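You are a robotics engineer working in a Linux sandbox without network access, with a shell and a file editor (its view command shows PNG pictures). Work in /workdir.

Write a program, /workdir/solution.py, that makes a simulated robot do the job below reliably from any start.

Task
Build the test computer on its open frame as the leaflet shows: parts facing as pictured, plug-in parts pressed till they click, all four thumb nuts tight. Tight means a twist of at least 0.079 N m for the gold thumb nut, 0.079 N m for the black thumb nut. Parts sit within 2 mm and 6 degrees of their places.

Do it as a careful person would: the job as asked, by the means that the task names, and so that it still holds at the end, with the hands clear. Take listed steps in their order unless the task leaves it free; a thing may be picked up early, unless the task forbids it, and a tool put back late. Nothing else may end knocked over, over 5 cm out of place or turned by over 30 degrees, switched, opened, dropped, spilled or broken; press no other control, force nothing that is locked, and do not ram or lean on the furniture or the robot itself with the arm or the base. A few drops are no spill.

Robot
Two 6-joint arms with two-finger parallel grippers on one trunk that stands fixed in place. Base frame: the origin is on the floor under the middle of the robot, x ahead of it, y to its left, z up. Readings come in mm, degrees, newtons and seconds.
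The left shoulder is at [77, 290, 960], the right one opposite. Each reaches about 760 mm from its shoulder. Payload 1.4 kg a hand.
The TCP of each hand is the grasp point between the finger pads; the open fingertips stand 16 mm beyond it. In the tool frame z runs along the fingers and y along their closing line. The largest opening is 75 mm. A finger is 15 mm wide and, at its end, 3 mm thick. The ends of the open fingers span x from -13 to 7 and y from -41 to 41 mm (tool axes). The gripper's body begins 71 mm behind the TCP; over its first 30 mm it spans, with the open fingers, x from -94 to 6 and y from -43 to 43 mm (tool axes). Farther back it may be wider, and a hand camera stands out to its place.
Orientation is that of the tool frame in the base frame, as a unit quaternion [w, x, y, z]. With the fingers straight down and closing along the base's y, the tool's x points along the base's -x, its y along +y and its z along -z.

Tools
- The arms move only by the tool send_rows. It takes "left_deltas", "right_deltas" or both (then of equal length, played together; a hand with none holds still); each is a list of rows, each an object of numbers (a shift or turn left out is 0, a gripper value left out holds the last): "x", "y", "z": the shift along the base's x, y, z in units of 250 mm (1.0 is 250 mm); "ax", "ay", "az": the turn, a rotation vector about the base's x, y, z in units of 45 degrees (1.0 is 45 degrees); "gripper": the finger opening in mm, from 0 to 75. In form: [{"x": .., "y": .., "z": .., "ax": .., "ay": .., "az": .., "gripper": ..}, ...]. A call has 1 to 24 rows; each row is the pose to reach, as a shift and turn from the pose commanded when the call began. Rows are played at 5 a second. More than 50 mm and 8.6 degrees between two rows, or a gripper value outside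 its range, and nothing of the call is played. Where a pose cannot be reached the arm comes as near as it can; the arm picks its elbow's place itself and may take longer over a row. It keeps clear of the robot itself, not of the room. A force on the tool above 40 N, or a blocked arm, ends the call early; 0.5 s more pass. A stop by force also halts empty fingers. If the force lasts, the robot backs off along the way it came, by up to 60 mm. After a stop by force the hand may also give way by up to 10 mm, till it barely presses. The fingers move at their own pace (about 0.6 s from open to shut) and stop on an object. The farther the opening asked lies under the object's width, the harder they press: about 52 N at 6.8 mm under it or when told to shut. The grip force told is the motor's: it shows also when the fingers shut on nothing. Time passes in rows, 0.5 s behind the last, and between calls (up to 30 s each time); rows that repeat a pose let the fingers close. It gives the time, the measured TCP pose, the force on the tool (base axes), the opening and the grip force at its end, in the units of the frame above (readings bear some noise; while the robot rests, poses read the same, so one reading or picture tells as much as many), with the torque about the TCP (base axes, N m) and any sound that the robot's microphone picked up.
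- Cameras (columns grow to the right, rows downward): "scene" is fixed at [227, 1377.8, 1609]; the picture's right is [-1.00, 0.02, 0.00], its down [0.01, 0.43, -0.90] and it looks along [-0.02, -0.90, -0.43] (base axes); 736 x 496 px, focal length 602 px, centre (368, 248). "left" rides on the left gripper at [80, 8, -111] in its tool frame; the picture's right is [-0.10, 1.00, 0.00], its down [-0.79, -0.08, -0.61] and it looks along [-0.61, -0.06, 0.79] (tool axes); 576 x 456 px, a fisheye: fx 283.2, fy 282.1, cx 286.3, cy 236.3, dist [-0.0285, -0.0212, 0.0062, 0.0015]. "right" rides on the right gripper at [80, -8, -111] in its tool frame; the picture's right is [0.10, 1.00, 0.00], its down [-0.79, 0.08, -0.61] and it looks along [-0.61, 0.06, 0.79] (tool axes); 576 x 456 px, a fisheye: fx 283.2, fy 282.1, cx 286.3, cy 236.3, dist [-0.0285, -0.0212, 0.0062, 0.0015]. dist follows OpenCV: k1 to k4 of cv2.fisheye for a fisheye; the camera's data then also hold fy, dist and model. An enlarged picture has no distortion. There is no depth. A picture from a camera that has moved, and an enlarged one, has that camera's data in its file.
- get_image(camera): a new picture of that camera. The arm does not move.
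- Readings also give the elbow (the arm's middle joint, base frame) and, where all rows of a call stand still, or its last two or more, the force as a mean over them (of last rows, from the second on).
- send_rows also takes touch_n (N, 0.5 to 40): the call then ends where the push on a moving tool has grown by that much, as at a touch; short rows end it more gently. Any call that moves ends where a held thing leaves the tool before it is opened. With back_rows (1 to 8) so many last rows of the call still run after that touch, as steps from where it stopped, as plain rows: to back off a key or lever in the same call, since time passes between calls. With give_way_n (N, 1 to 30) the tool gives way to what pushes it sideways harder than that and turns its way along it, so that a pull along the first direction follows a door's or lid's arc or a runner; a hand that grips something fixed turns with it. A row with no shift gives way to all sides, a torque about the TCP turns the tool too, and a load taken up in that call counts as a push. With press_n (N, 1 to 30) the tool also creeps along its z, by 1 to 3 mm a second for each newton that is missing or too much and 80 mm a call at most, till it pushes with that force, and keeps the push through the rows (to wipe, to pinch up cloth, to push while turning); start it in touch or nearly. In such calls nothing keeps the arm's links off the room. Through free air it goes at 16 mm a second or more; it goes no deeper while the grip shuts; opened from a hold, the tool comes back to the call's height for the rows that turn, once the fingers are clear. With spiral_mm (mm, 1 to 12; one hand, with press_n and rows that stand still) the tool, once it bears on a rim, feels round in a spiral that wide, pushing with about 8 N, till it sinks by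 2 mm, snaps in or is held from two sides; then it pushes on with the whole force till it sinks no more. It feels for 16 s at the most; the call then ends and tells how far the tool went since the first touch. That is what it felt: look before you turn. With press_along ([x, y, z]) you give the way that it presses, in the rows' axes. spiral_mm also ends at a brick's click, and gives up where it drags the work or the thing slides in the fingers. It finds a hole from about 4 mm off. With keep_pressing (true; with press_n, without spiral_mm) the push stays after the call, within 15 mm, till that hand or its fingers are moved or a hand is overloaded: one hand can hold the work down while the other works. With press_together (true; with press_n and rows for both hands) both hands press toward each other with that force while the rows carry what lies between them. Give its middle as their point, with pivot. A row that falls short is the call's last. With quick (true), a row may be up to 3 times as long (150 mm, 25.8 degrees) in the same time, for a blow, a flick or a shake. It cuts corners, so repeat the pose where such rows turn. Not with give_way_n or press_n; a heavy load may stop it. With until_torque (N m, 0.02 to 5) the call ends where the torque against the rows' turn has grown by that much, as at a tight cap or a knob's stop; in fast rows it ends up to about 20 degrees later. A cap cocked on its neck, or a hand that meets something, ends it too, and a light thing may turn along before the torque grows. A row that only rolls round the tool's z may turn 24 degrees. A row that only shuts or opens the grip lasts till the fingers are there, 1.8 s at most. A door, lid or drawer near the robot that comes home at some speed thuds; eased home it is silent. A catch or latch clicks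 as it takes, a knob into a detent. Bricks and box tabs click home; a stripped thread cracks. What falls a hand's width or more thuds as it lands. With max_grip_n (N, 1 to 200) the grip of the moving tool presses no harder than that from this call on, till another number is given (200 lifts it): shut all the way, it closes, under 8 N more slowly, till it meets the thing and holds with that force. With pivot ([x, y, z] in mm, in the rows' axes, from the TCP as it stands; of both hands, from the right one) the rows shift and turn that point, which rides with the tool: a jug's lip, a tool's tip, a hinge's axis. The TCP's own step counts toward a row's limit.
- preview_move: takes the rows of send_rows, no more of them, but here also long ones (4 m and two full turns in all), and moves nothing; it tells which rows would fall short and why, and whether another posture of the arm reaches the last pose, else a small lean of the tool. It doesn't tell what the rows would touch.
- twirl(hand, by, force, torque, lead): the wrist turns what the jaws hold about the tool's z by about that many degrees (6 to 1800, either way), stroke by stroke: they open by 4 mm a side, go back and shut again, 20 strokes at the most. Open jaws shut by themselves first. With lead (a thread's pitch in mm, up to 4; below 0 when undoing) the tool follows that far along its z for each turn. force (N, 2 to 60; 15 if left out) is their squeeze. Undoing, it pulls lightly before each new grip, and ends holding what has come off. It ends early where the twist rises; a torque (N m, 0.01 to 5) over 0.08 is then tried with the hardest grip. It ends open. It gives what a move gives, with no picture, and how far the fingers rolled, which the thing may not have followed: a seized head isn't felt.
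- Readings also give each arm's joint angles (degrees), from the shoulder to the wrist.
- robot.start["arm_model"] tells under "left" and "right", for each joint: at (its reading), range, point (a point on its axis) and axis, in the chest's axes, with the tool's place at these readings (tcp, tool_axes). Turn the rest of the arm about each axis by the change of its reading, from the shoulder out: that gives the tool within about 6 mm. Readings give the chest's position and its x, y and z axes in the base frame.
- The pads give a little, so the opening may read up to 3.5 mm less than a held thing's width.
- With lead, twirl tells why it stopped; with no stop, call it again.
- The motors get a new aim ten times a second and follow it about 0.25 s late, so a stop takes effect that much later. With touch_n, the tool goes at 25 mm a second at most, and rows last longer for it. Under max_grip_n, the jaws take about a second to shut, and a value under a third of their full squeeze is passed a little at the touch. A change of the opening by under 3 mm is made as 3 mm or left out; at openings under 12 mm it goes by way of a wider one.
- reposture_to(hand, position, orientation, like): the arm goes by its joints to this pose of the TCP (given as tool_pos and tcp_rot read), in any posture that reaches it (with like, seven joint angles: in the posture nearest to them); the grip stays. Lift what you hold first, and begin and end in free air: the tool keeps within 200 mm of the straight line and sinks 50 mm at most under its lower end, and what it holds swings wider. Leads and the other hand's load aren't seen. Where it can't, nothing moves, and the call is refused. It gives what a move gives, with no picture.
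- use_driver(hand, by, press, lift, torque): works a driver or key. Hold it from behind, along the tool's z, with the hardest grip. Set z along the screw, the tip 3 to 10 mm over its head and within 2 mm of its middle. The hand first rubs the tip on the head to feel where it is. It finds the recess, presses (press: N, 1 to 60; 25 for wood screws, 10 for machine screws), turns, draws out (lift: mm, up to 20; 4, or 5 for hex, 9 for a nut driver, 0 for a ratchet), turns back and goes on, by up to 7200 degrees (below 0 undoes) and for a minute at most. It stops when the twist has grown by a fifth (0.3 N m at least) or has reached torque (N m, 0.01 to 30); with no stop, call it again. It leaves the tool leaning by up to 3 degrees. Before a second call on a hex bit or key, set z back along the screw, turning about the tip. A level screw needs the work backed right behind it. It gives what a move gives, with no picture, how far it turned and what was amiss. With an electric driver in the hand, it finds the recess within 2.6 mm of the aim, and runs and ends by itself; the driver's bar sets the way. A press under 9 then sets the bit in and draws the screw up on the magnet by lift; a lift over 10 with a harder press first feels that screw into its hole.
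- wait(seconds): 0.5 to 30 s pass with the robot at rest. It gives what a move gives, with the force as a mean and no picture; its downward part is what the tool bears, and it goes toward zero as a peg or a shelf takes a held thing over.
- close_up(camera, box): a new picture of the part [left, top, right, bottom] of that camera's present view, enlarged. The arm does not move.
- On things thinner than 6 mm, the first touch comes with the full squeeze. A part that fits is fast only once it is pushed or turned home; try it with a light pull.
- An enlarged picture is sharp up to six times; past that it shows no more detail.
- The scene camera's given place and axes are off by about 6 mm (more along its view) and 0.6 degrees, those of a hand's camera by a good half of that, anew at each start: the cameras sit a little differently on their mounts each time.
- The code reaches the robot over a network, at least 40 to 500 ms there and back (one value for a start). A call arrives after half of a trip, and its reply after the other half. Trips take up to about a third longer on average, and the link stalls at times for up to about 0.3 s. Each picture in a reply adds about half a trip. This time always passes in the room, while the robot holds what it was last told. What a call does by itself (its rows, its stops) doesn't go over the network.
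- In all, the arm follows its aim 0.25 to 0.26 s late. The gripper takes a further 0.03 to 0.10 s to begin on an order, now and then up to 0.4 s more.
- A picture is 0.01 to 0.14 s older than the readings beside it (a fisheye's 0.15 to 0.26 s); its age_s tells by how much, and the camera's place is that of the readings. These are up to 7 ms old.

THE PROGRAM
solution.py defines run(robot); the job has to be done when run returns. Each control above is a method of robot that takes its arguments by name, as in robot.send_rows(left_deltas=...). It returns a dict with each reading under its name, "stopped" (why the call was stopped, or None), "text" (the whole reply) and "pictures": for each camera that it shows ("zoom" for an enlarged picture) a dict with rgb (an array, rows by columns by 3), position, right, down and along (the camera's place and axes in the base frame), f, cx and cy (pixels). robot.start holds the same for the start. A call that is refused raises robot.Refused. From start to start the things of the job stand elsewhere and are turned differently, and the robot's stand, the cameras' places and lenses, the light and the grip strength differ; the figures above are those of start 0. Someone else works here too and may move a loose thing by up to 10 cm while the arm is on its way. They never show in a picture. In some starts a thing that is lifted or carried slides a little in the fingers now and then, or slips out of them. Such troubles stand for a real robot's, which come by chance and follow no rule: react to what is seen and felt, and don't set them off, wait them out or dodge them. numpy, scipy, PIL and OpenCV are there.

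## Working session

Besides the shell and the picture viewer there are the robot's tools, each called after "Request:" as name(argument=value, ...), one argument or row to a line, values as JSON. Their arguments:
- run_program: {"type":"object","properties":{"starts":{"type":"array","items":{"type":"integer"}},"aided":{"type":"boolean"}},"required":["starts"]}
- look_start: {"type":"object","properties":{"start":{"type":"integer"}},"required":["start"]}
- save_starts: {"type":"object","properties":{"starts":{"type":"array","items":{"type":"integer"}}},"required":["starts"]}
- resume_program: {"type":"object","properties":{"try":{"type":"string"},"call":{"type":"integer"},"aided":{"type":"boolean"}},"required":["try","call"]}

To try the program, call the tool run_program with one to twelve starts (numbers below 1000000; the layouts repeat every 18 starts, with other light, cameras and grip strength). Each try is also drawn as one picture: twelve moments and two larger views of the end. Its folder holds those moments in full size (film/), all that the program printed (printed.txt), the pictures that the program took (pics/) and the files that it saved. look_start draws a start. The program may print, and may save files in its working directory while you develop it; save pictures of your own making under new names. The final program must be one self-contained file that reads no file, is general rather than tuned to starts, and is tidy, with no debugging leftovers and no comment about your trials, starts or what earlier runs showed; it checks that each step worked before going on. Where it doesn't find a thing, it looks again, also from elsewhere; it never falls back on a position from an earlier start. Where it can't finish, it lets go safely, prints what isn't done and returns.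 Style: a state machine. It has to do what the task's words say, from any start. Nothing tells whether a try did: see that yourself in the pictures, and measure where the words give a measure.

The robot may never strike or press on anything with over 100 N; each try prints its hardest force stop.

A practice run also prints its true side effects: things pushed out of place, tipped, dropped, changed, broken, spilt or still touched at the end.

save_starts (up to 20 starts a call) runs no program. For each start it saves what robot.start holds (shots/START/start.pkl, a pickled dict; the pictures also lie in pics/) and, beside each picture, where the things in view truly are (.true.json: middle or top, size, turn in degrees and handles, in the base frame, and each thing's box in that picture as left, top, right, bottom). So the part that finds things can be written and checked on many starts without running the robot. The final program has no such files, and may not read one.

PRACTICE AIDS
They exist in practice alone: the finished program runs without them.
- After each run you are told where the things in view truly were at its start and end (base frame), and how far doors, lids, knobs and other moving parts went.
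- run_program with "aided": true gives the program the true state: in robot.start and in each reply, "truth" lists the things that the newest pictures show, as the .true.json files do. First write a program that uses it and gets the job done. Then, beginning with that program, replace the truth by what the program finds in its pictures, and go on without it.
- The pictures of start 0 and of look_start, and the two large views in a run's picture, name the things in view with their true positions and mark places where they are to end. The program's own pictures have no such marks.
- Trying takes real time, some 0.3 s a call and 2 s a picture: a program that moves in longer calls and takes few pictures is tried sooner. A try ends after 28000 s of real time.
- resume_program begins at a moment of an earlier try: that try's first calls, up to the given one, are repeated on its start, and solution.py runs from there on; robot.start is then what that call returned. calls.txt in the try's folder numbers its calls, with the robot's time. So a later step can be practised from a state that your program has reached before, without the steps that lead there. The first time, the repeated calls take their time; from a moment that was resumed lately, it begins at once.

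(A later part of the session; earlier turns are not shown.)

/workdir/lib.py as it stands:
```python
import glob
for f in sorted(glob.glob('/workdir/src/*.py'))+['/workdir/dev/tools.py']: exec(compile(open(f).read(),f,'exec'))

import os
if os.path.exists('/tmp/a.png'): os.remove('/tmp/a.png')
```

View /tmp/a.png

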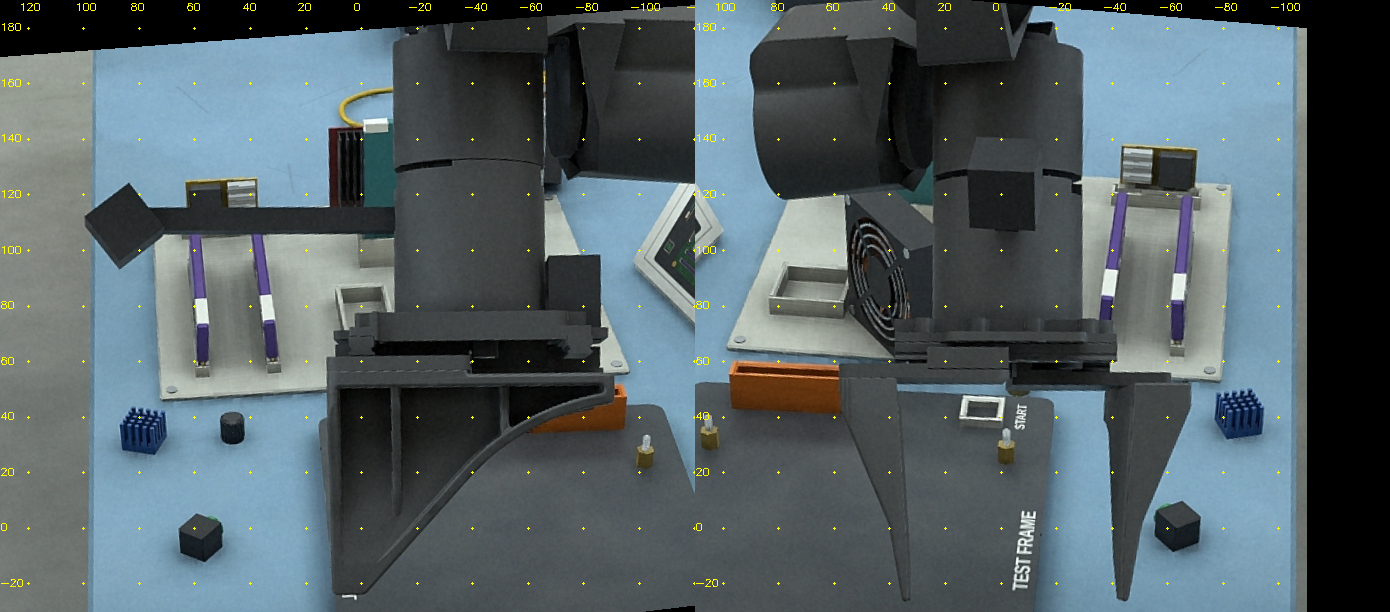

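```bash
cd /workdir && ls -R src dev && wc -l src/* dev/* lib.py && ls runs
```

```text
dev:
base0.py
base1.py
kin.py
raw.py
tools.py

src:
a_geom.py
b_kin.py
c_vision.py
  100 src/a_geom.py
   70 src/b_kin.py
  376 src/c_vision.py
   26 dev/base0.py
   75 dev/base1.py
   36 dev/kin.py
   49 dev/raw.py
   34 dev/tools.py
    5 lib.py
  771 total
002_start1
003_start0
004_start0
005_start0
006_start0
007_start0
008_start0
009_start0
010_start0
011_start0
012_start15
013_start0
013_start15
014_start10
015_start10
016_start10
```

```bash
cd /workdir && cat src/a_geom.py src/b_kin.py
```

```text
import math

import cv2
import numpy as np
from scipy.spatial.transform import Rotation

# ------------------------------------------------------------------ geometry
# Poses are 4x4 matrices, lengths are millimetres and angles are degrees.

UP = np.array([0.0, 0.0, 1.0])


def turn(vector):
    """Rotation matrix of a rotation vector."""
    return cv2.Rodrigues(np.radians(np.asarray(vector, float)))[0]


def turn_of(matrix):
    """Rotation vector of a rotation matrix or pose."""
    return Rotation.from_matrix(matrix[:3, :3]).as_rotvec(degrees=True)


def rx(angle):
    return turn((angle, 0, 0))


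def ry(angle):
    return turn((0, angle, 0))


def rz(angle):
    return turn((0, 0, angle))


def pose(place=(0, 0, 0), axes=None):
    result = np.eye(4)
    result[:3, 3] = place
    if axes is not None:
        result[:3, :3] = axes
    return result


def inverse(frame):
    return pose(-frame[:3, :3].T @ frame[:3, 3], frame[:3, :3].T)


def apply(frame, points):
    return np.asarray(points, float) @ frame[:3, :3].T + frame[:3, 3]


def shifted(frame, shift):
    """The pose moved along the outer axes."""
    return pose(frame[:3, 3] + shift, frame[:3, :3])


def raised(frame, height):
    return shifted(frame, UP * height)


def turned_about(frame, point, axes):
    """The pose turned about a point, both given in the outer axes."""
    return pose(point + axes @ (frame[:3, 3] - point), axes @ frame[:3, :3])


def blend(first, second, share):
    swing = turn_of(second[:3, :3] @ first[:3, :3].T)
    return pose(first[:3, 3] + share * (second[:3, 3] - first[:3, 3]), turn(share * swing) @ first[:3, :3])


def gap(first, second):
    """Distance and angle between two poses."""
    return norm(first[:3, 3] - second[:3, 3]), norm(turn_of(first[:3, :3] @ second[:3, :3].T))


def heading(frame):
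    return math.degrees(math.atan2(frame[1, 0], frame[0, 0]))


def lean(frame):
    """Angle between a pose's z axis and the vertical."""
    return math.degrees(math.acos(np.clip(frame[2, 2], -1, 1)))


def wrap(angle, period=360.0):
    return (angle + period / 2) % period - period / 2


def norm(vector):
    return float(np.linalg.norm(vector))


def unit(vectors):
    vectors = np.asarray(vectors, float)
    return vectors / (np.linalg.norm(vectors, axis=-1, keepdims=True) + 1e-12)


def hand_axes(yaw=0.0, pitch=0.0, roll=0.0):
    """Tool axes: fingers down, rolled sideways, pitched forward, then turned about the vertical."""
    return rz(yaw) @ ry(-pitch) @ rx(roll) @ np.diag([-1.0, 1.0, -1.0])


# ---------------------------------------------------------------- kinematics

JOINT_LOW = np.array([-148.0, -88.0, 2.0, -88.0, 2.0, -118.0])
JOINT_HIGH = np.array([173.0, 118.0, 175.0, 88.0, 178.0, 118.0])
UPPER_ARM = 264.0
FOREARM = np.array([245.0, 0.0, 60.0])
WRIST_LINK = 74.0
WRIST_TO_TCP = np.array([44.0, 0.0, 166.3])
FLANGE = np.array([[0.0, 0.0, 1.0], [0.0, 1.0, 0.0], [-1.0, 0.0, 0.0]])


class Chain:
    """Forward and inverse kinematics of one arm."""

    def __init__(self, side):
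        self.mirror = 1.0 if side == "left" else -1.0
        self.base = np.array([60.0, 300.0 * self.mirror, 960.0])

    def links(self, q):
        """Points and axes of the six joints, and the tool's pose."""
        m = self.mirror
        swing = rz(-m * q[0])
        shoulder = self.base + swing[:, 0] * 20.0
        elbow = shoulder + swing @ ry(q[1])[:, 2] * UPPER_ARM
        knuckle = elbow + swing @ ry(q[1] + q[2] - 90) @ FOREARM
        link = swing @ ry(q[1] + q[2] + q[3] - 90)
        wrist = knuckle + link[:, 0] * WRIST_LINK
        axes = link @ rz(m * (q[4] - 90)) @ rx(-m * q[5]) @ FLANGE
        points = np.array([self.base, shoulder, elbow, knuckle, wrist, wrist])
        side = swing[:, 1]
        hinges = np.array([-m * UP, side, side, side, m * link[:, 2], -m * axes[:, 2]])
        return points, hinges, pose(wrist + axes @ WRIST_TO_TCP, axes)

    def tool(self, q):
        return self.links(q)[2]

    def jacobian(self, q):
        """Shift (mm) and turn (degrees) of the tool for one degree at each joint."""
        points, hinges, tool = self.links(q)
        return np.vstack([np.radians(np.cross(hinges, tool[:3, 3] - points)).T, hinges.T])

    def joints(self, tool):
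        """Joint angles for a tool pose with the elbow up, or None if it is too far away."""
        m = self.mirror
        axes = tool[:3, :3]
        wrist = tool[:3, 3] - axes @ WRIST_TO_TCP - self.base
        azimuth = math.degrees(math.atan2(wrist[1], wrist[0]))
        local = rz(-azimuth) @ axes @ FLANGE.T
        pitch = math.degrees(math.atan2(-local[2, 0], local[0, 0]))
        bend = math.degrees(math.asin(np.clip(local[1, 0], -1, 1)))
        roll = math.degrees(math.atan2(-local[1, 2], local[1, 1]))
        ahead = math.hypot(wrist[0], wrist[1]) - 20.0 - WRIST_LINK * math.cos(math.radians(pitch))
        above = wrist[2] + WRIST_LINK * math.sin(math.radians(pitch))
        reach, fore = math.hypot(ahead, above), math.hypot(FOREARM[0], FOREARM[2])
        if not abs(UPPER_ARM - fore) < reach < UPPER_ARM + fore:
            return None
        inner = math.acos((UPPER_ARM ** 2 + reach ** 2 - fore ** 2) / (2 * UPPER_ARM * reach))
        crook = math.acos((reach ** 2 - UPPER_ARM ** 2 - fore ** 2) / (2 * UPPER_ARM * fore))
        second = math.degrees(math.atan2(ahead, above) - inner)
        third = math.degrees(crook + math.atan2(FOREARM[2], FOREARM[0]))
        return np.array([-m * azimuth, second, third, wrap(pitch + 90 - second - third), 90 + m * bend, -m * roll])

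    def margin(self, tool):
        """Degrees left before a joint ends or the elbow is stretched; negative where out of reach."""
        q = self.joints(tool)
        if q is None:
            return -90.0
        return float(min((q - JOINT_LOW).min(), (JOINT_HIGH - q).min(), (q[2] - 20.0) / 2, 168 - q[4], q[4] - 12))
```

```bash
cd /workdir && cat src/c_vision.py
```

```text
# -------------------------------------------------------------------- shapes

class Solid:
    """A convex prism: a polygon drawn out along z, then put in place."""

    def __init__(self, outline, low, high, colour, frame=None, round_=False, sharp=True):
        outline = np.asarray(outline, float)
        ahead = np.roll(outline, -1, axis=0)
        if (outline[:, 0] * ahead[:, 1] - outline[:, 1] * ahead[:, 0]).sum() < 0:
            outline = outline[::-1]
            ahead = np.roll(outline, -1, axis=0)
        count = len(outline)
        frame = np.eye(4) if frame is None else frame
        sides = unit(np.c_[(ahead - outline)[:, ::-1] * (1, -1), np.zeros(count)])
        under, over = (apply(frame, np.c_[outline, np.full(count, z)]) for z in (low, high))
        self.normals = np.vstack([sides, -UP, UP]) @ frame[:3, :3].T
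        self.offsets = (self.normals * np.vstack([under, under[0], over[0]])).sum(1)
        self.corners = np.vstack([under, over])
        self.edges = np.concatenate([np.stack([under, np.roll(under, -1, axis=0)], 1),
                                     np.stack([over, np.roll(over, -1, axis=0)], 1), np.stack([under, over], 1)])
        index = np.arange(count)
        self.faces = np.vstack([np.c_[index, np.full(count, count)], np.c_[index, np.full(count, count + 1)],
                                np.c_[index, np.roll(index, 1)]])
        self.soft = np.r_[np.zeros(2 * count, bool), np.full(count, round_)]
        self.colour = np.full(3, np.nan) if colour is None else np.array(colour, float)
        self.sharp = sharp


def box(xs, ys, zs, colour, frame=None, sharp=True):
    outline = [(xs[0], ys[0]), (xs[1], ys[0]), (xs[1], ys[1]), (xs[0], ys[1])]
    return Solid(outline, zs[0], zs[1], colour, frame, sharp=sharp)


def span(middle, width):
    return middle - width / 2, middle + width / 2


def rod(x, y, diameter, zs, colour, frame=None, sides=16, start=0.0):
    angles = np.radians(start) + np.arange(sides) * 2 * np.pi / sides
    outline = np.c_[x + diameter / 2 * np.cos(angles), y + diameter / 2 * np.sin(angles)]
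    return Solid(outline, zs[0], zs[1], colour, frame, round_=sides > 8)


def well(xs, ys, zs, wall, colour):
    """Four walls, given by their outer faces."""
    wx, wy = np.broadcast_to(wall, 2)
    return [box((xs[0], xs[0] + wx), ys, zs, colour), box((xs[1] - wx, xs[1]), ys, zs, colour),
            box(xs, (ys[0], ys[0] + wy), zs, colour), box(xs, (ys[1] - wy, ys[1]), zs, colour)]


class Shape:
    """A thing made of convex solids."""

    def __init__(self, solids):
        self.solids = solids
        counts = np.array([len(s.offsets) for s in solids])
        self.first = np.r_[0, np.cumsum(counts)[:-1]]
        self.normals = np.vstack([s.normals for s in solids])
        self.offsets = np.concatenate([s.offsets for s in solids])
        self.colours = np.repeat([s.colour for s in solids], counts, axis=0)
        drawn = [(s, k) for s, k in zip(solids, self.first) if s.sharp] or [(solids[0], 0)]
        self.edges = np.concatenate([s.edges for s, _ in drawn])
        self.faces = np.vstack([s.faces + k for s, k in drawn])
        self.soft = np.concatenate([s.soft for s, _ in drawn])
        self.corners = np.vstack([s.corners for s in solids])
        self.low, self.high = self.corners.min(0), self.corners.max(0)
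        self.middle, self.radius = (self.low + self.high) / 2, norm(self.high - self.low) / 2
        self.centres = np.array([s.corners.mean(0) for s in solids])
        self.radii = np.array([np.linalg.norm(s.corners - s.corners.mean(0), axis=1).max() for s in solids])

    def cast(self, origin, rays):
        """Distance along each ray to the shape, and the face that it meets."""
        depth, face = np.full(len(rays), np.inf), np.zeros(len(rays), int)
        toward = self.centres - origin
        near = (toward ** 2).sum(1) - (rays @ toward.T) ** 2 <= self.radii ** 2
        for k in np.flatnonzero(near.any(0)):
            solid, chosen = self.solids[k], np.flatnonzero(near[:, k])
            slope = rays[chosen] @ solid.normals.T
            slope[slope == 0] = 1e-12
            reach = (solid.offsets - solid.normals @ origin) / slope
            entering = np.where(slope < 0, reach, -np.inf)
            enter, leave = entering.max(1), np.where(slope > 0, reach, np.inf).min(1)
            hit = (enter < leave) & (enter > 0) & (enter < depth[chosen])
            depth[chosen[hit]] = enter[hit]
            face[chosen[hit]] = self.first[k] + entering[hit].argmax(1)
        return depth, face

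    def distance(self, points):
        """Distance of points from the shape, a little short near corners and negative inside."""
        heights = points @ self.normals.T - self.offsets
        return np.maximum.reduceat(heights, self.first, axis=1).min(1)


def cast(things, origin, rays):
    """Depth, colour, normal and index of what each ray meets among (shape, pose) pairs."""
    depth, which = np.full(len(rays), np.inf), np.full(len(rays), -1)
    colour, normal = np.full((len(rays), 3), np.nan), np.zeros((len(rays), 3))
    for k, (shape, frame) in enumerate(things):
        toward = apply(frame, shape.middle) - origin
        chosen = np.flatnonzero(toward @ toward - (rays @ toward) ** 2 <= shape.radius ** 2)
        if len(chosen):
            reach, face = shape.cast(apply(inverse(frame), origin), rays[chosen] @ frame[:3, :3])
            hit = reach < depth[chosen]
            chosen, face = chosen[hit], face[hit]
            depth[chosen], which[chosen] = reach[hit], k
            colour[chosen], normal[chosen] = shape.colours[face], shape.normals[face] @ frame[:3, :3].T
    return depth, colour, normal, which


# ------------------------------------------------------------------ pictures

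def sample(image, pixels):
    """Bilinear samples of an image at pixel positions of any leading shape."""
    flat = np.asarray(pixels, np.float32).reshape(-1, 2)
    count = len(flat)
    flat = np.vstack([flat, np.zeros((-count % 512, 2), np.float32)]).reshape(-1, 512, 2)
    values = cv2.remap(image, flat, None, cv2.INTER_LINEAR, borderMode=cv2.BORDER_REPLICATE)
    return values.reshape(-1, *image.shape[2:])[:count].reshape(*np.shape(pixels)[:-1], *image.shape[2:])


def tones(rgb):
    """Brightness and two colour axes that do not change with exposure."""
    logs = np.log(np.maximum(rgb, 0) + 12.0)
    red, green, blue = logs[..., 0], logs[..., 1], logs[..., 2]
    return np.stack([(red + green + blue) / 3, red - blue, green - (red + blue) / 2], -1)


def likeness(seen, expected):
    """How well seen colours agree with expected ones, from 0 to 1; one half where none is expected."""
    want = tones(np.nan_to_num(expected, nan=100.0))
    miss = tones(seen) - want
    slack = 0.13 + 0.3 * np.hypot(want[..., 1], want[..., 2])
    dimming = np.where(miss[..., 0] < 0, 0.62, 0.48)
    value = np.exp(-0.5 * ((miss[..., 0] / dimming) ** 2 + (miss[..., 1] ** 2 + miss[..., 2] ** 2) / slack ** 2))
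    return np.where(np.isnan(expected[..., 0]), 0.5, value)


class View:
    """A picture, its lens and the camera's pose."""

    def __init__(self, picture, eye=None, gain=(1.0, 1.0, 1.0)):
        self.rgb = picture["rgb"].astype(np.float32) * np.float32(gain)
        self.size = np.array(self.rgb.shape[1::-1])
        self.focal = np.array([picture["f"], picture.get("fy", picture["f"])], float)
        self.centre = np.array([picture["cx"], picture["cy"]], float) - 0.5
        self.dist = np.array(picture["dist"], float) if "dist" in picture else None
        axes = np.array([picture["right"], picture["down"], picture["along"]], float).T
        self.read = pose(picture["position"], Rotation.from_matrix(axes).as_matrix())
        self.eye = self.read if eye is None else eye
        self.blurs = {}

    def bent(self, angle):
        square = angle * angle
        k = self.dist
        return angle * (1 + square * (k[0] + square * (k[1] + square * (k[2] + square * k[3]))))

    def project(self, points):
        local = (points - self.eye[:3, 3]) @ self.eye[:3, :3]
        if self.dist is None:
            return local[..., :2] / np.maximum(local[..., 2:], 1.0) * self.focal + self.centre
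        off = np.hypot(local[..., :1], local[..., 1:2]) + 1e-9
        return local[..., :2] / off * self.bent(np.arctan2(off, local[..., 2:])) * self.focal + self.centre

    def rays(self, pixels):
        flat = (np.asarray(pixels, float) - self.centre) / self.focal
        if self.dist is None:
            return unit(np.concatenate([flat, np.ones_like(flat[..., :1])], -1)) @ self.eye[:3, :3].T
        off = np.linalg.norm(flat, axis=-1, keepdims=True) + 1e-9
        angle = off.copy()
        for _ in range(6):
            angle = np.minimum(angle + off - self.bent(angle), 1.5)
        return np.concatenate([flat / off * np.sin(angle), np.cos(angle)], -1) @ self.eye[:3, :3].T

    def on_level(self, pixels, height):
        rays = self.rays(pixels)
        return self.eye[:3, 3] + rays * (height - self.eye[2, 3]) / np.minimum(rays[..., 2:], -1e-3)

    def shows(self, pixels, border=3.0):
        inside = ((pixels > border) & (pixels < self.size - 1 - border)).all(-1)
        if self.dist is not None:
            inside &= np.linalg.norm(pixels - self.centre, axis=-1) < 0.97 * self.focal[0] - border
        return inside

    def grain(self, point):
        """Millimetres to a pixel at a point."""
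        across = unit(np.cross(point - self.eye[:3, 3], self.eye[:3, 1]))
        return 1.0 / max(norm(self.project(point + across) - self.project(point)), 1e-3)

    def blurred(self, sigma):
        sigma = max(0.7, round(sigma * 2) / 2)
        if sigma not in self.blurs:
            self.blurs[sigma] = cv2.GaussianBlur(self.rgb, (0, 0), sigma)
        return self.blurs[sigma]


# -------------------------------------------------------------- model fitting

def shaded(colour, normal):
    return colour * (0.8 + 0.2 * normal[:, 2:])


class Outline:
    """Points on those edges of a shape that a view should show, with the colours on either side."""

    def __init__(self, view, shape, frame, others=(), most=500):
        origin = view.eye[:3, 3]
        facing = shape.normals @ apply(inverse(frame), origin) > shape.offsets
        front = facing[shape.faces]
        chosen = np.flatnonzero(np.where(shape.soft, front[:, 0] != front[:, 1], front.any(1)))
        ends = shape.edges[chosen]
        lengths = np.linalg.norm(ends[:, 1] - ends[:, 0], axis=1)
        step = max(4.0 * view.grain(apply(frame, shape.middle)), lengths.sum() / (3 * most))
        marks = np.arange(step / 2, lengths.sum(), step)
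        edge = np.searchsorted(np.cumsum(lengths), marks)
        share = 1 - (np.cumsum(lengths)[edge] - marks) / lengths[edge]
        local = ends[edge, 0] + (ends[edge, 1] - ends[edge, 0]) * share[:, None]
        keep = view.shows(view.project(apply(frame, local)))
        edge, local = edge[keep], local[keep]
        along = unit(ends[edge, 1] - ends[edge, 0])
        points = apply(frame, local)
        reach = np.linalg.norm(points - origin, axis=1)
        across = np.cross(unit(points - origin), along @ frame[:3, :3].T)
        usable = np.linalg.norm(across, axis=1) > 0.2
        across = unit(across)
        things = [(shape, frame)] + list(others)
        count = len(points)
        wide = 1.5 * view.grain(apply(frame, shape.middle))
        depth, colour, normal, which = (
            a.reshape(4, count, *a.shape[1:]) for a in
            cast(things, origin, unit(np.vstack([points + across * k for k in (-0.03, 0.03, -wide, wide)]) - origin)))
        usable &= (np.abs(depth[:2].min(0) - reach) < 0.6) & (which[:2] == 0).any(0)
        usable &= ~((which[2:] != 0) & (depth[2:] < reach - 3)).any(0)
        usable &= ~(np.isnan(colour[2:, :, 0]) & (which[2:] == 0)).any(0)
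        before, after = shaded(colour[2], normal[2]), shaded(colour[3], normal[3])
        same = (colour[2] == colour[3]).all(1)
        close = (colour[0] == colour[1]).all(1) & ((normal[0] * normal[1]).sum(1) > 0.85)
        usable &= ~close & ~(same & ((normal[2] * normal[3]).sum(1) > 0.85))
        chosen_points = np.flatnonzero(usable)
        self.shape = shape
        self.edge = chosen[edge[chosen_points]]
        self.points, self.along = local[chosen_points], along[chosen_points]
        self.across = across[chosen_points] @ frame[:3, :3]
        self.before, self.after = before[chosen_points], after[chosen_points]
        step_colour = self.after - self.before
        contrast = np.nan_to_num(np.linalg.norm(step_colour, axis=1))
        self.signed = (contrast > 45) & ~same[chosen_points]
        self.toward = unit(np.nan_to_num(step_colour))
        self.weight = np.where(self.signed, 1.0, np.where(same[chosen_points], 0.35, 0.7))

    def in_picture(self, view, frame):
        """Pixel, direction along the edge and direction across it for each point."""
        points = apply(frame, self.points)
        pixels = view.project(points)
        along = unit(view.project(points + 0.1 * self.along @ frame[:3, :3].T) - pixels)
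        across = along[:, ::-1] * (1, -1)
        side = view.project(points + 0.1 * self.across @ frame[:3, :3].T) - pixels
        return pixels, along, across * np.sign((across * side).sum(1))[:, None]

    def strength(self, before, after):
        """How much colours on the two sides of each point look like its edge, from 0 to 1."""
        change = after - before
        size = np.linalg.norm(change, axis=-1)
        size = np.where(self.signed, np.maximum((change * self.toward).sum(-1), 0), size)
        return size / (size + 8.0 + 0.1 * (before + after).mean(-1))

    def profiles(self, view, frame, offsets, sigma):
        """Edge evidence at the given pixel offsets across each point's edge."""
        pixels, along, across = self.in_picture(view, frame)
        image = view.blurred(sigma)
        pitch = offsets[1] - offsets[0]
        near, far = max(1, round(sigma / pitch)), max(2, round(2.2 * sigma / pitch))
        stretch = offsets[0] + pitch * np.arange(-far, len(offsets) + far)
        spots = pixels + stretch[:, None, None] * across
        line = sum(sample(image, spots + k * sigma * along) for k in (-1.5, 0, 1.5)) / 3
        count = len(offsets)
        score = self.strength(line[far - near:far - near + count], line[far + near:far + near + count])
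        score = score ** 2 * (0.3 + 0.7 * np.sqrt(likeness(line[:count], self.before) *
                                                 likeness(line[2 * far:], self.after)))
        return (score * view.shows(spots[far:far + count])).T, pixels, across


def twist_matrix(points, middle):
    """Movement of points for a shift (mm) and a turn (degrees) about a middle."""
    arms = np.radians(points - middle)
    result = np.zeros((len(points), 3, 6))
    result[:, :, :3] = np.eye(3)
    for k in range(3):
        result[:, :, 3 + k] = np.cross(np.eye(3)[k], arms)
    return result


def twisted(frame, middle, twist):
    return shifted(turned_about(frame, middle, turn(twist[3:])), twist[:3])


def peaks(scores, offsets):
    """Keeps only the local maxima of each profile, at their exact offsets."""
    left, centre, right = scores[:, :-2], scores[:, 1:-1], scores[:, 2:]
    top = (centre > left) & (centre >= right)
    exact = 0.5 * (left - right) / np.minimum(left - 2 * centre + right, -1e-9)
    return centre * top, offsets[1:-1] + np.clip(exact, -0.5, 0.5) * (offsets[1] - offsets[0])


class Fit:
    """A fitted pose, the share of the outline that backs it and how certain it is."""

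    def __init__(self, frame, support, count, middle, information):
        self.frame, self.support, self.count = frame, support, count
        self.middle, self.information = middle, information


def refine(views, shape, frame, others=(), spread=(3, 3, 3, 3, 3, 3), reach=3.0, most=500, axes=None):
    """Draws a shape onto the edges in views. spread: the doubt in its pose (mm, degrees); reach: in mm."""
    middle = apply(frame, shape.middle)
    basis = np.kron(np.eye(2), np.eye(3) if axes is None else axes)
    prior = basis @ np.diag(1.0 / np.square(spread)) @ basis.T
    twist, current = np.zeros(6), frame
    grains = [view.grain(middle) for view in views]
    support, count, information = 0.0, 0, prior
    while True:
        last = reach <= 3.0 * min(grains)
        lines = []
        for view, grain in zip(views, grains):
            outline = Outline(view, shape, current, others, most)
            if len(outline.points) < 4:
                continue
            wide = max(reach / grain, 3.0)
            sigma = max(0.8, min(wide / 6, 0.5 / grain))
            offsets = np.linspace(-wide - 1, wide + 1, int(min(4 * wide, 40)) // 2 * 2 + 5)
            scores, pixels, across = outline.profiles(view, current, offsets, sigma)
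            points = apply(current, outline.points)
            slope = np.stack([((view.project(points + 0.1 * e) - pixels) * across).sum(1) * 10 for e in np.eye(3)], 1)
            rows = np.einsum("ni,nij->nj", slope, twist_matrix(points, middle + twist[:3]))
            lines.append((rows, *peaks(scores, offsets), outline.weight, wide))
        if not lines:
            return Fit(frame, 0.0, 0, middle, prior)
        step = np.zeros(6)
        for narrow in (0.6, 0.6, 0.45, 0.45, 0.3, 0.3, 0.25):
            information, pull, found, total = prior.copy(), -prior @ twist, 0.0, 0.0
            for rows, scores, places, weight, wide in lines:
                width = max(narrow * wide, 0.9)
                chance = scores * np.exp(-0.5 * ((places - (rows @ step)[:, None]) / width) ** 2)
                mass = chance.sum(1)
                target = (chance * places).sum(1) / (mass + 1e-12)
                trust = weight * mass / (mass + 0.05)
                scale = min(1.0, 60.0 / weight.sum()) * trust / (0.6 * width) ** 2
                information += (rows.T * scale) @ rows
                pull += rows.T @ (scale * target)
                found, total = found + trust.sum(), total + weight.sum()
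            step = np.linalg.solve(information, pull)
            support, count = found / total, int(total)
        twist = twist + step
        current = twisted(frame, middle, twist)
        if last:
            return Fit(current, support, count, middle + twist[:3], information)
        reach = max(reach / 2, 2.99 * min(grains))


def scan(view, shape, frame, candidates, others=(), blur=1.0, most=150):
    """Rates poses near a given one by their edges and colours. blur: their spacing in mm."""
    outline = Outline(view, shape, frame, others, most)
    if len(outline.points) < 6:
        return np.zeros(len(candidates))
    sigma = max(0.8, 0.6 * blur / view.grain(apply(frame, shape.middle)))
    image = view.blurred(sigma)
    across = outline.in_picture(view, frame)[2] * 1.3 * sigma
    scores = []
    for part in np.array_split(candidates, len(candidates) * len(across) // 150000 + 1):
        pixels = view.project(outline.points @ part[:, :3, :3].transpose(0, 2, 1) + part[:, None, :3, 3])
        before, after = sample(image, pixels - across), sample(image, pixels + across)
        value = outline.strength(before, after) * (0.15 + 0.85 * np.sqrt(
            likeness(before, outline.before) * likeness(after, outline.after)))
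        scores.append(value * view.shows(pixels) @ outline.weight / (outline.weight.sum() + 5))
    return np.concatenate(scores)
```

```bash
cd /workdir && cat dev/raw.py dev/tools.py lib.py m.py dump.py tab.py
```

```text
import pickle, time
class RawArm:
    def __init__(s,robot,side):
        s.robot=robot; s.side=side; s.c=Chain(side); s.take(robot.start)
        s.aim=s.c.joints(pose(s.T[:3,3],hand_axes())); s.log=[]
    def take(s,r):
        s.r=r; w=r[s.side+'_tcp_rot']
        s.T=pose(r[s.side+'_tool_pos'],Rotation.from_quat(list(w[1:])+[w[0]]).as_matrix())
        s.q=s.c.joints(s.T)
    def go(s,q,grip=None,nmin=1,**kw):
        q0=s.aim.copy(); n=nmin
        while True:
            f=np.linspace(0,1,n+1); f=f*f*(3-2*f)
            P=[s.c.tool(q0+(q-q0)*x) for x in f]
            g=np.array([gap(a,b) for a,b in zip(P,P[1:])]).max(0)
            if g[0]<46 and g[1]<8: break
            n+=1
        for i in range(0,n,24):
            B=P[i]; rows=[dict(zip(('x','y','z','ax','ay','az'),map(float,np.r_[(T[:3,3]-B[:3,3])/250,turn_of(T[:3,:3]@B[:3,:3].T)/45]))) for T in P[i+1:i+25]]
            if grip is not None: rows[0]['gripper']=grip
            s.take(s.robot.send_rows(**{s.side+'_deltas':rows},**kw))
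            if s.r['stopped'] or 'out of reach' in s.r['text']: print('!!',s.r['stopped'],[l for l in s.r['text'].split('\n') if 'reach' in l])
        s.aim=q.copy(); s.log.append((q.copy(),s.q.copy(),n,s.r[s.side+'_ft_force']))
def fish(pic,P):
    v=np.atleast_2d(P)-pic['position']; c=v@np.array([pic['right'],pic['down'],pic['along']]).T
    r=np.hypot(c[:,0],c[:,1]); th=np.arctan2(r,c[:,2]); k=pic['dist']
    d=th*(1+k[0]*th**2+k[1]*th**4+k[2]*th**6+k[3]*th**8)
    return np.c_[pic['cx']+pic['f']*d*c[:,0]/r,pic['cy']+pic['fy']*d*c[:,1]/r]
def view_pose(side,target,dist,yaw,pitch,roll=0,off=22):
    R=hand_axes(yaw,pitch,roll)
    cam=np.array([80,8 if side=='left' else -8,-111.])
    d=np.array([-np.sin(np.radians(off)),0,np.cos(np.radians(off))])
    return pose(np.array(target)-R@(cam+d*dist),R)
LOG=[]
def shoot(A,tag,target=None,half=None):
    robot=A.robot
    pic=robot.get_image(camera=A.side)['pictures'][A.side]
    e=dict(tag=tag,side=A.side,pic=pic,read={k:v for k,v in A.r.items() if k.startswith(A.side)},zoom=[],q=A.q.copy(),aim=A.aim.copy(),T=A.T.copy(),n=len(A.log))
    if target is not None:
        for t in np.atleast_2d(target):
            u,v=fish(pic,t)[0]; h=half*283/np.linalg.norm(t-pic['position'])
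            b=[max(0,u-h),max(0,v-h),min(576,u+h),min(456,v+h)]
            try: e['zoom'].append(robot.close_up(camera=A.side,box=[float(x) for x in b])['pictures']['zoom'])
            except robot.Refused as x: print(x)
    LOG.append(e)
def visit(A,tag,target,dist,yaw,pitch,roll=0,half=60,zooms=None,zmin=865):
    T=view_pose(A.side,target,dist,yaw,pitch,roll)
    if A.c.margin(T)<3 or T[2,3]<zmin: print('skip',tag,yaw,pitch,T[:3,3].round()); return
    A.go(A.c.joints(T)); shoot(A,tag,target if zooms is None else zooms,half)
import pickle,glob,os,sys
from PIL import Image
np.set_printoptions(linewidth=200,suppress=True,precision=2)
def load(n): return pickle.load(open(glob.glob('/workdir/runs/%s*/log.pkl'%n)[0],'rb'))
def draw(view,things,others=(),scale=1,img=None,most=2500):
    im=np.clip(view.rgb,0,255).astype(np.uint8) if img is None else img
    if scale!=1 and img is None: im=cv2.resize(im,None,fx=scale,fy=scale,interpolation=cv2.INTER_CUBIC)
    im=np.ascontiguousarray(im)
    for k,(sh,T) in enumerate(things):
        o=Outline(view,sh,T,[t for j,t in enumerate(things) if j!=k]+list(others),most)
        if not len(o.points): continue
        for p,w in zip((view.project(apply(T,o.points))+0.5)*scale-0.5,o.weight):
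            cv2.circle(im,(int(round(p[0]*8)),int(round(p[1]*8))),6,(255,0,255) if w==1 else (255,255,0) if w>.5 else (0,255,255),-1,cv2.LINE_AA,3)
    return im
def show(ims,cols=3,rot=True,path='/tmp/a.png',w=None):
    if w: ims=[cv2.resize(i,(w,round(i.shape[0]*w/i.shape[1])),interpolation=cv2.INTER_AREA) for i in ims]
    h=max(i.shape[0] for i in ims); w=max(i.shape[1] for i in ims); cols=min(cols,len(ims))
    W=np.zeros((h*((len(ims)+cols-1)//cols),w*cols,3),np.uint8)
    for k,i in enumerate(ims):
        if rot: i=i[::-1,::-1]
        W[k//cols*h:k//cols*h+i.shape[0],k%cols*w:k%cols*w+i.shape[1]]=i
    Image.fromarray(W).save(path)
def ortho(view,T,xs,ys,z,res,grid=10):
    """top view of plane z in frame T: up = +x, left = +y"""
    X,Y=np.meshgrid(np.arange(xs[1],xs[0],-res),np.arange(ys[1],ys[0],-res),indexing='ij')
    px=view.project(apply(T,np.stack([X,Y,np.full_like(X,z)],-1)))
    im=np.ascontiguousarray(np.clip(sample(view.rgb,px)*view.shows(px,0)[...,None],0,255).astype(np.uint8))
    if grid:
        for x in range(int(np.ceil(xs[0]/grid))*grid,int(xs[1])+1,grid):
            for y in range(int(np.ceil(ys[0]/grid))*grid,int(ys[1])+1,grid):
                cv2.circle(im,(int(round((ys[1]-y)/res)),int(round((xs[1]-x)/res))),1,(255,255,0),-1)
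            cv2.putText(im,str(x),(0,int((xs[1]-x)/res)+3),0,.35,(255,255,0))
        for y in range(int(np.ceil(ys[0]/grid))*grid,int(ys[1])+1,grid): cv2.putText(im,str(y),(int((ys[1]-y)/res)-8,10),0,.35,(255,255,0))
    return im
import glob
for f in sorted(glob.glob('/workdir/src/*.py'))+['/workdir/dev/tools.py']: exec(compile(open(f).read(),f,'exec'))

import os
if os.path.exists('/tmp/a.png'): os.remove('/tmp/a.png')
#!/usr/bin/env python3
"""m.py cols width [r] files... -> /tmp/a.png"""
import sys,os
from PIL import Image, ImageDraw
if os.path.exists('/tmp/a.png'): os.remove('/tmp/a.png')
c,w=int(sys.argv[1]),int(sys.argv[2]); f=sys.argv[3:]; rot=f[0]=='r'
if rot: f=f[1:]
I=[Image.open(n).convert('RGB') for n in f]
I=[i.resize((w,round(i.height*w/i.width)),Image.LANCZOS) for i in I]
h=max(i.height for i in I); W=Image.new('RGB',(c*w,h*((len(I)+c-1)//c)))
for k,i in enumerate(I):
    if rot: i=i.rotate(180)
    ImageDraw.Draw(i).text((3,2),os.path.basename(f[k])[:-4],fill=(255,255,0))
    W.paste(i,((k%c)*w,(k//c)*h))
W.save('/tmp/a.png')
import pickle,glob,numpy as np,sys,os,shutil
from PIL import Image
st,log=pickle.load(open(glob.glob('runs/%s*/log.pkl'%sys.argv[1])[0],'rb'))
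d='/tmp/s'+sys.argv[1]; shutil.rmtree(d,ignore_errors=True); os.makedirs(d)
for i,e in enumerate(log):
    for j,z in enumerate(e['zoom']): Image.fromarray(z['rgb']).save(d+'/%02d_%s%d.png'%(i,e['tag'],j))
    Image.fromarray(e['pic']['rgb']).save(d+'/f%02d.png'%(i))
    if len(sys.argv)>2: print(i,e['tag'],e['read'][e['side']+'_tool_pos'],e['read'][e['side']+'_joint angles'])
import json,glob,pickle,sys
for s in map(int,sys.argv[1:]):
    d=pickle.load(open(f'shots/{s}/start.pkl','rb'))
    print('==',s,'scene',d['pictures']['scene']['position'],d['pictures']['scene']['f'],'L',d['left_tool_pos'],'R',d['right_tool_pos'],'chest',d['chest position'], d['chest axes'][0])
    seen={}
    for c in ('scene','left','right'):
        for t in json.load(open(f'shots/{s}/pics/000_{c}.true.json'))['things']:
            seen[(t['name'],tuple(t['centre']))]=t
    for k,t in sorted(seen.items()):
        print('  %-22s'%t['name'],t['centre'],t['size'],t['yaw'],t['tilt'],t['foot_top_z'],{a:b for a,b in t.items() if a not in('name','centre','size','yaw','tilt','foot_top_z','box')} or '')
```

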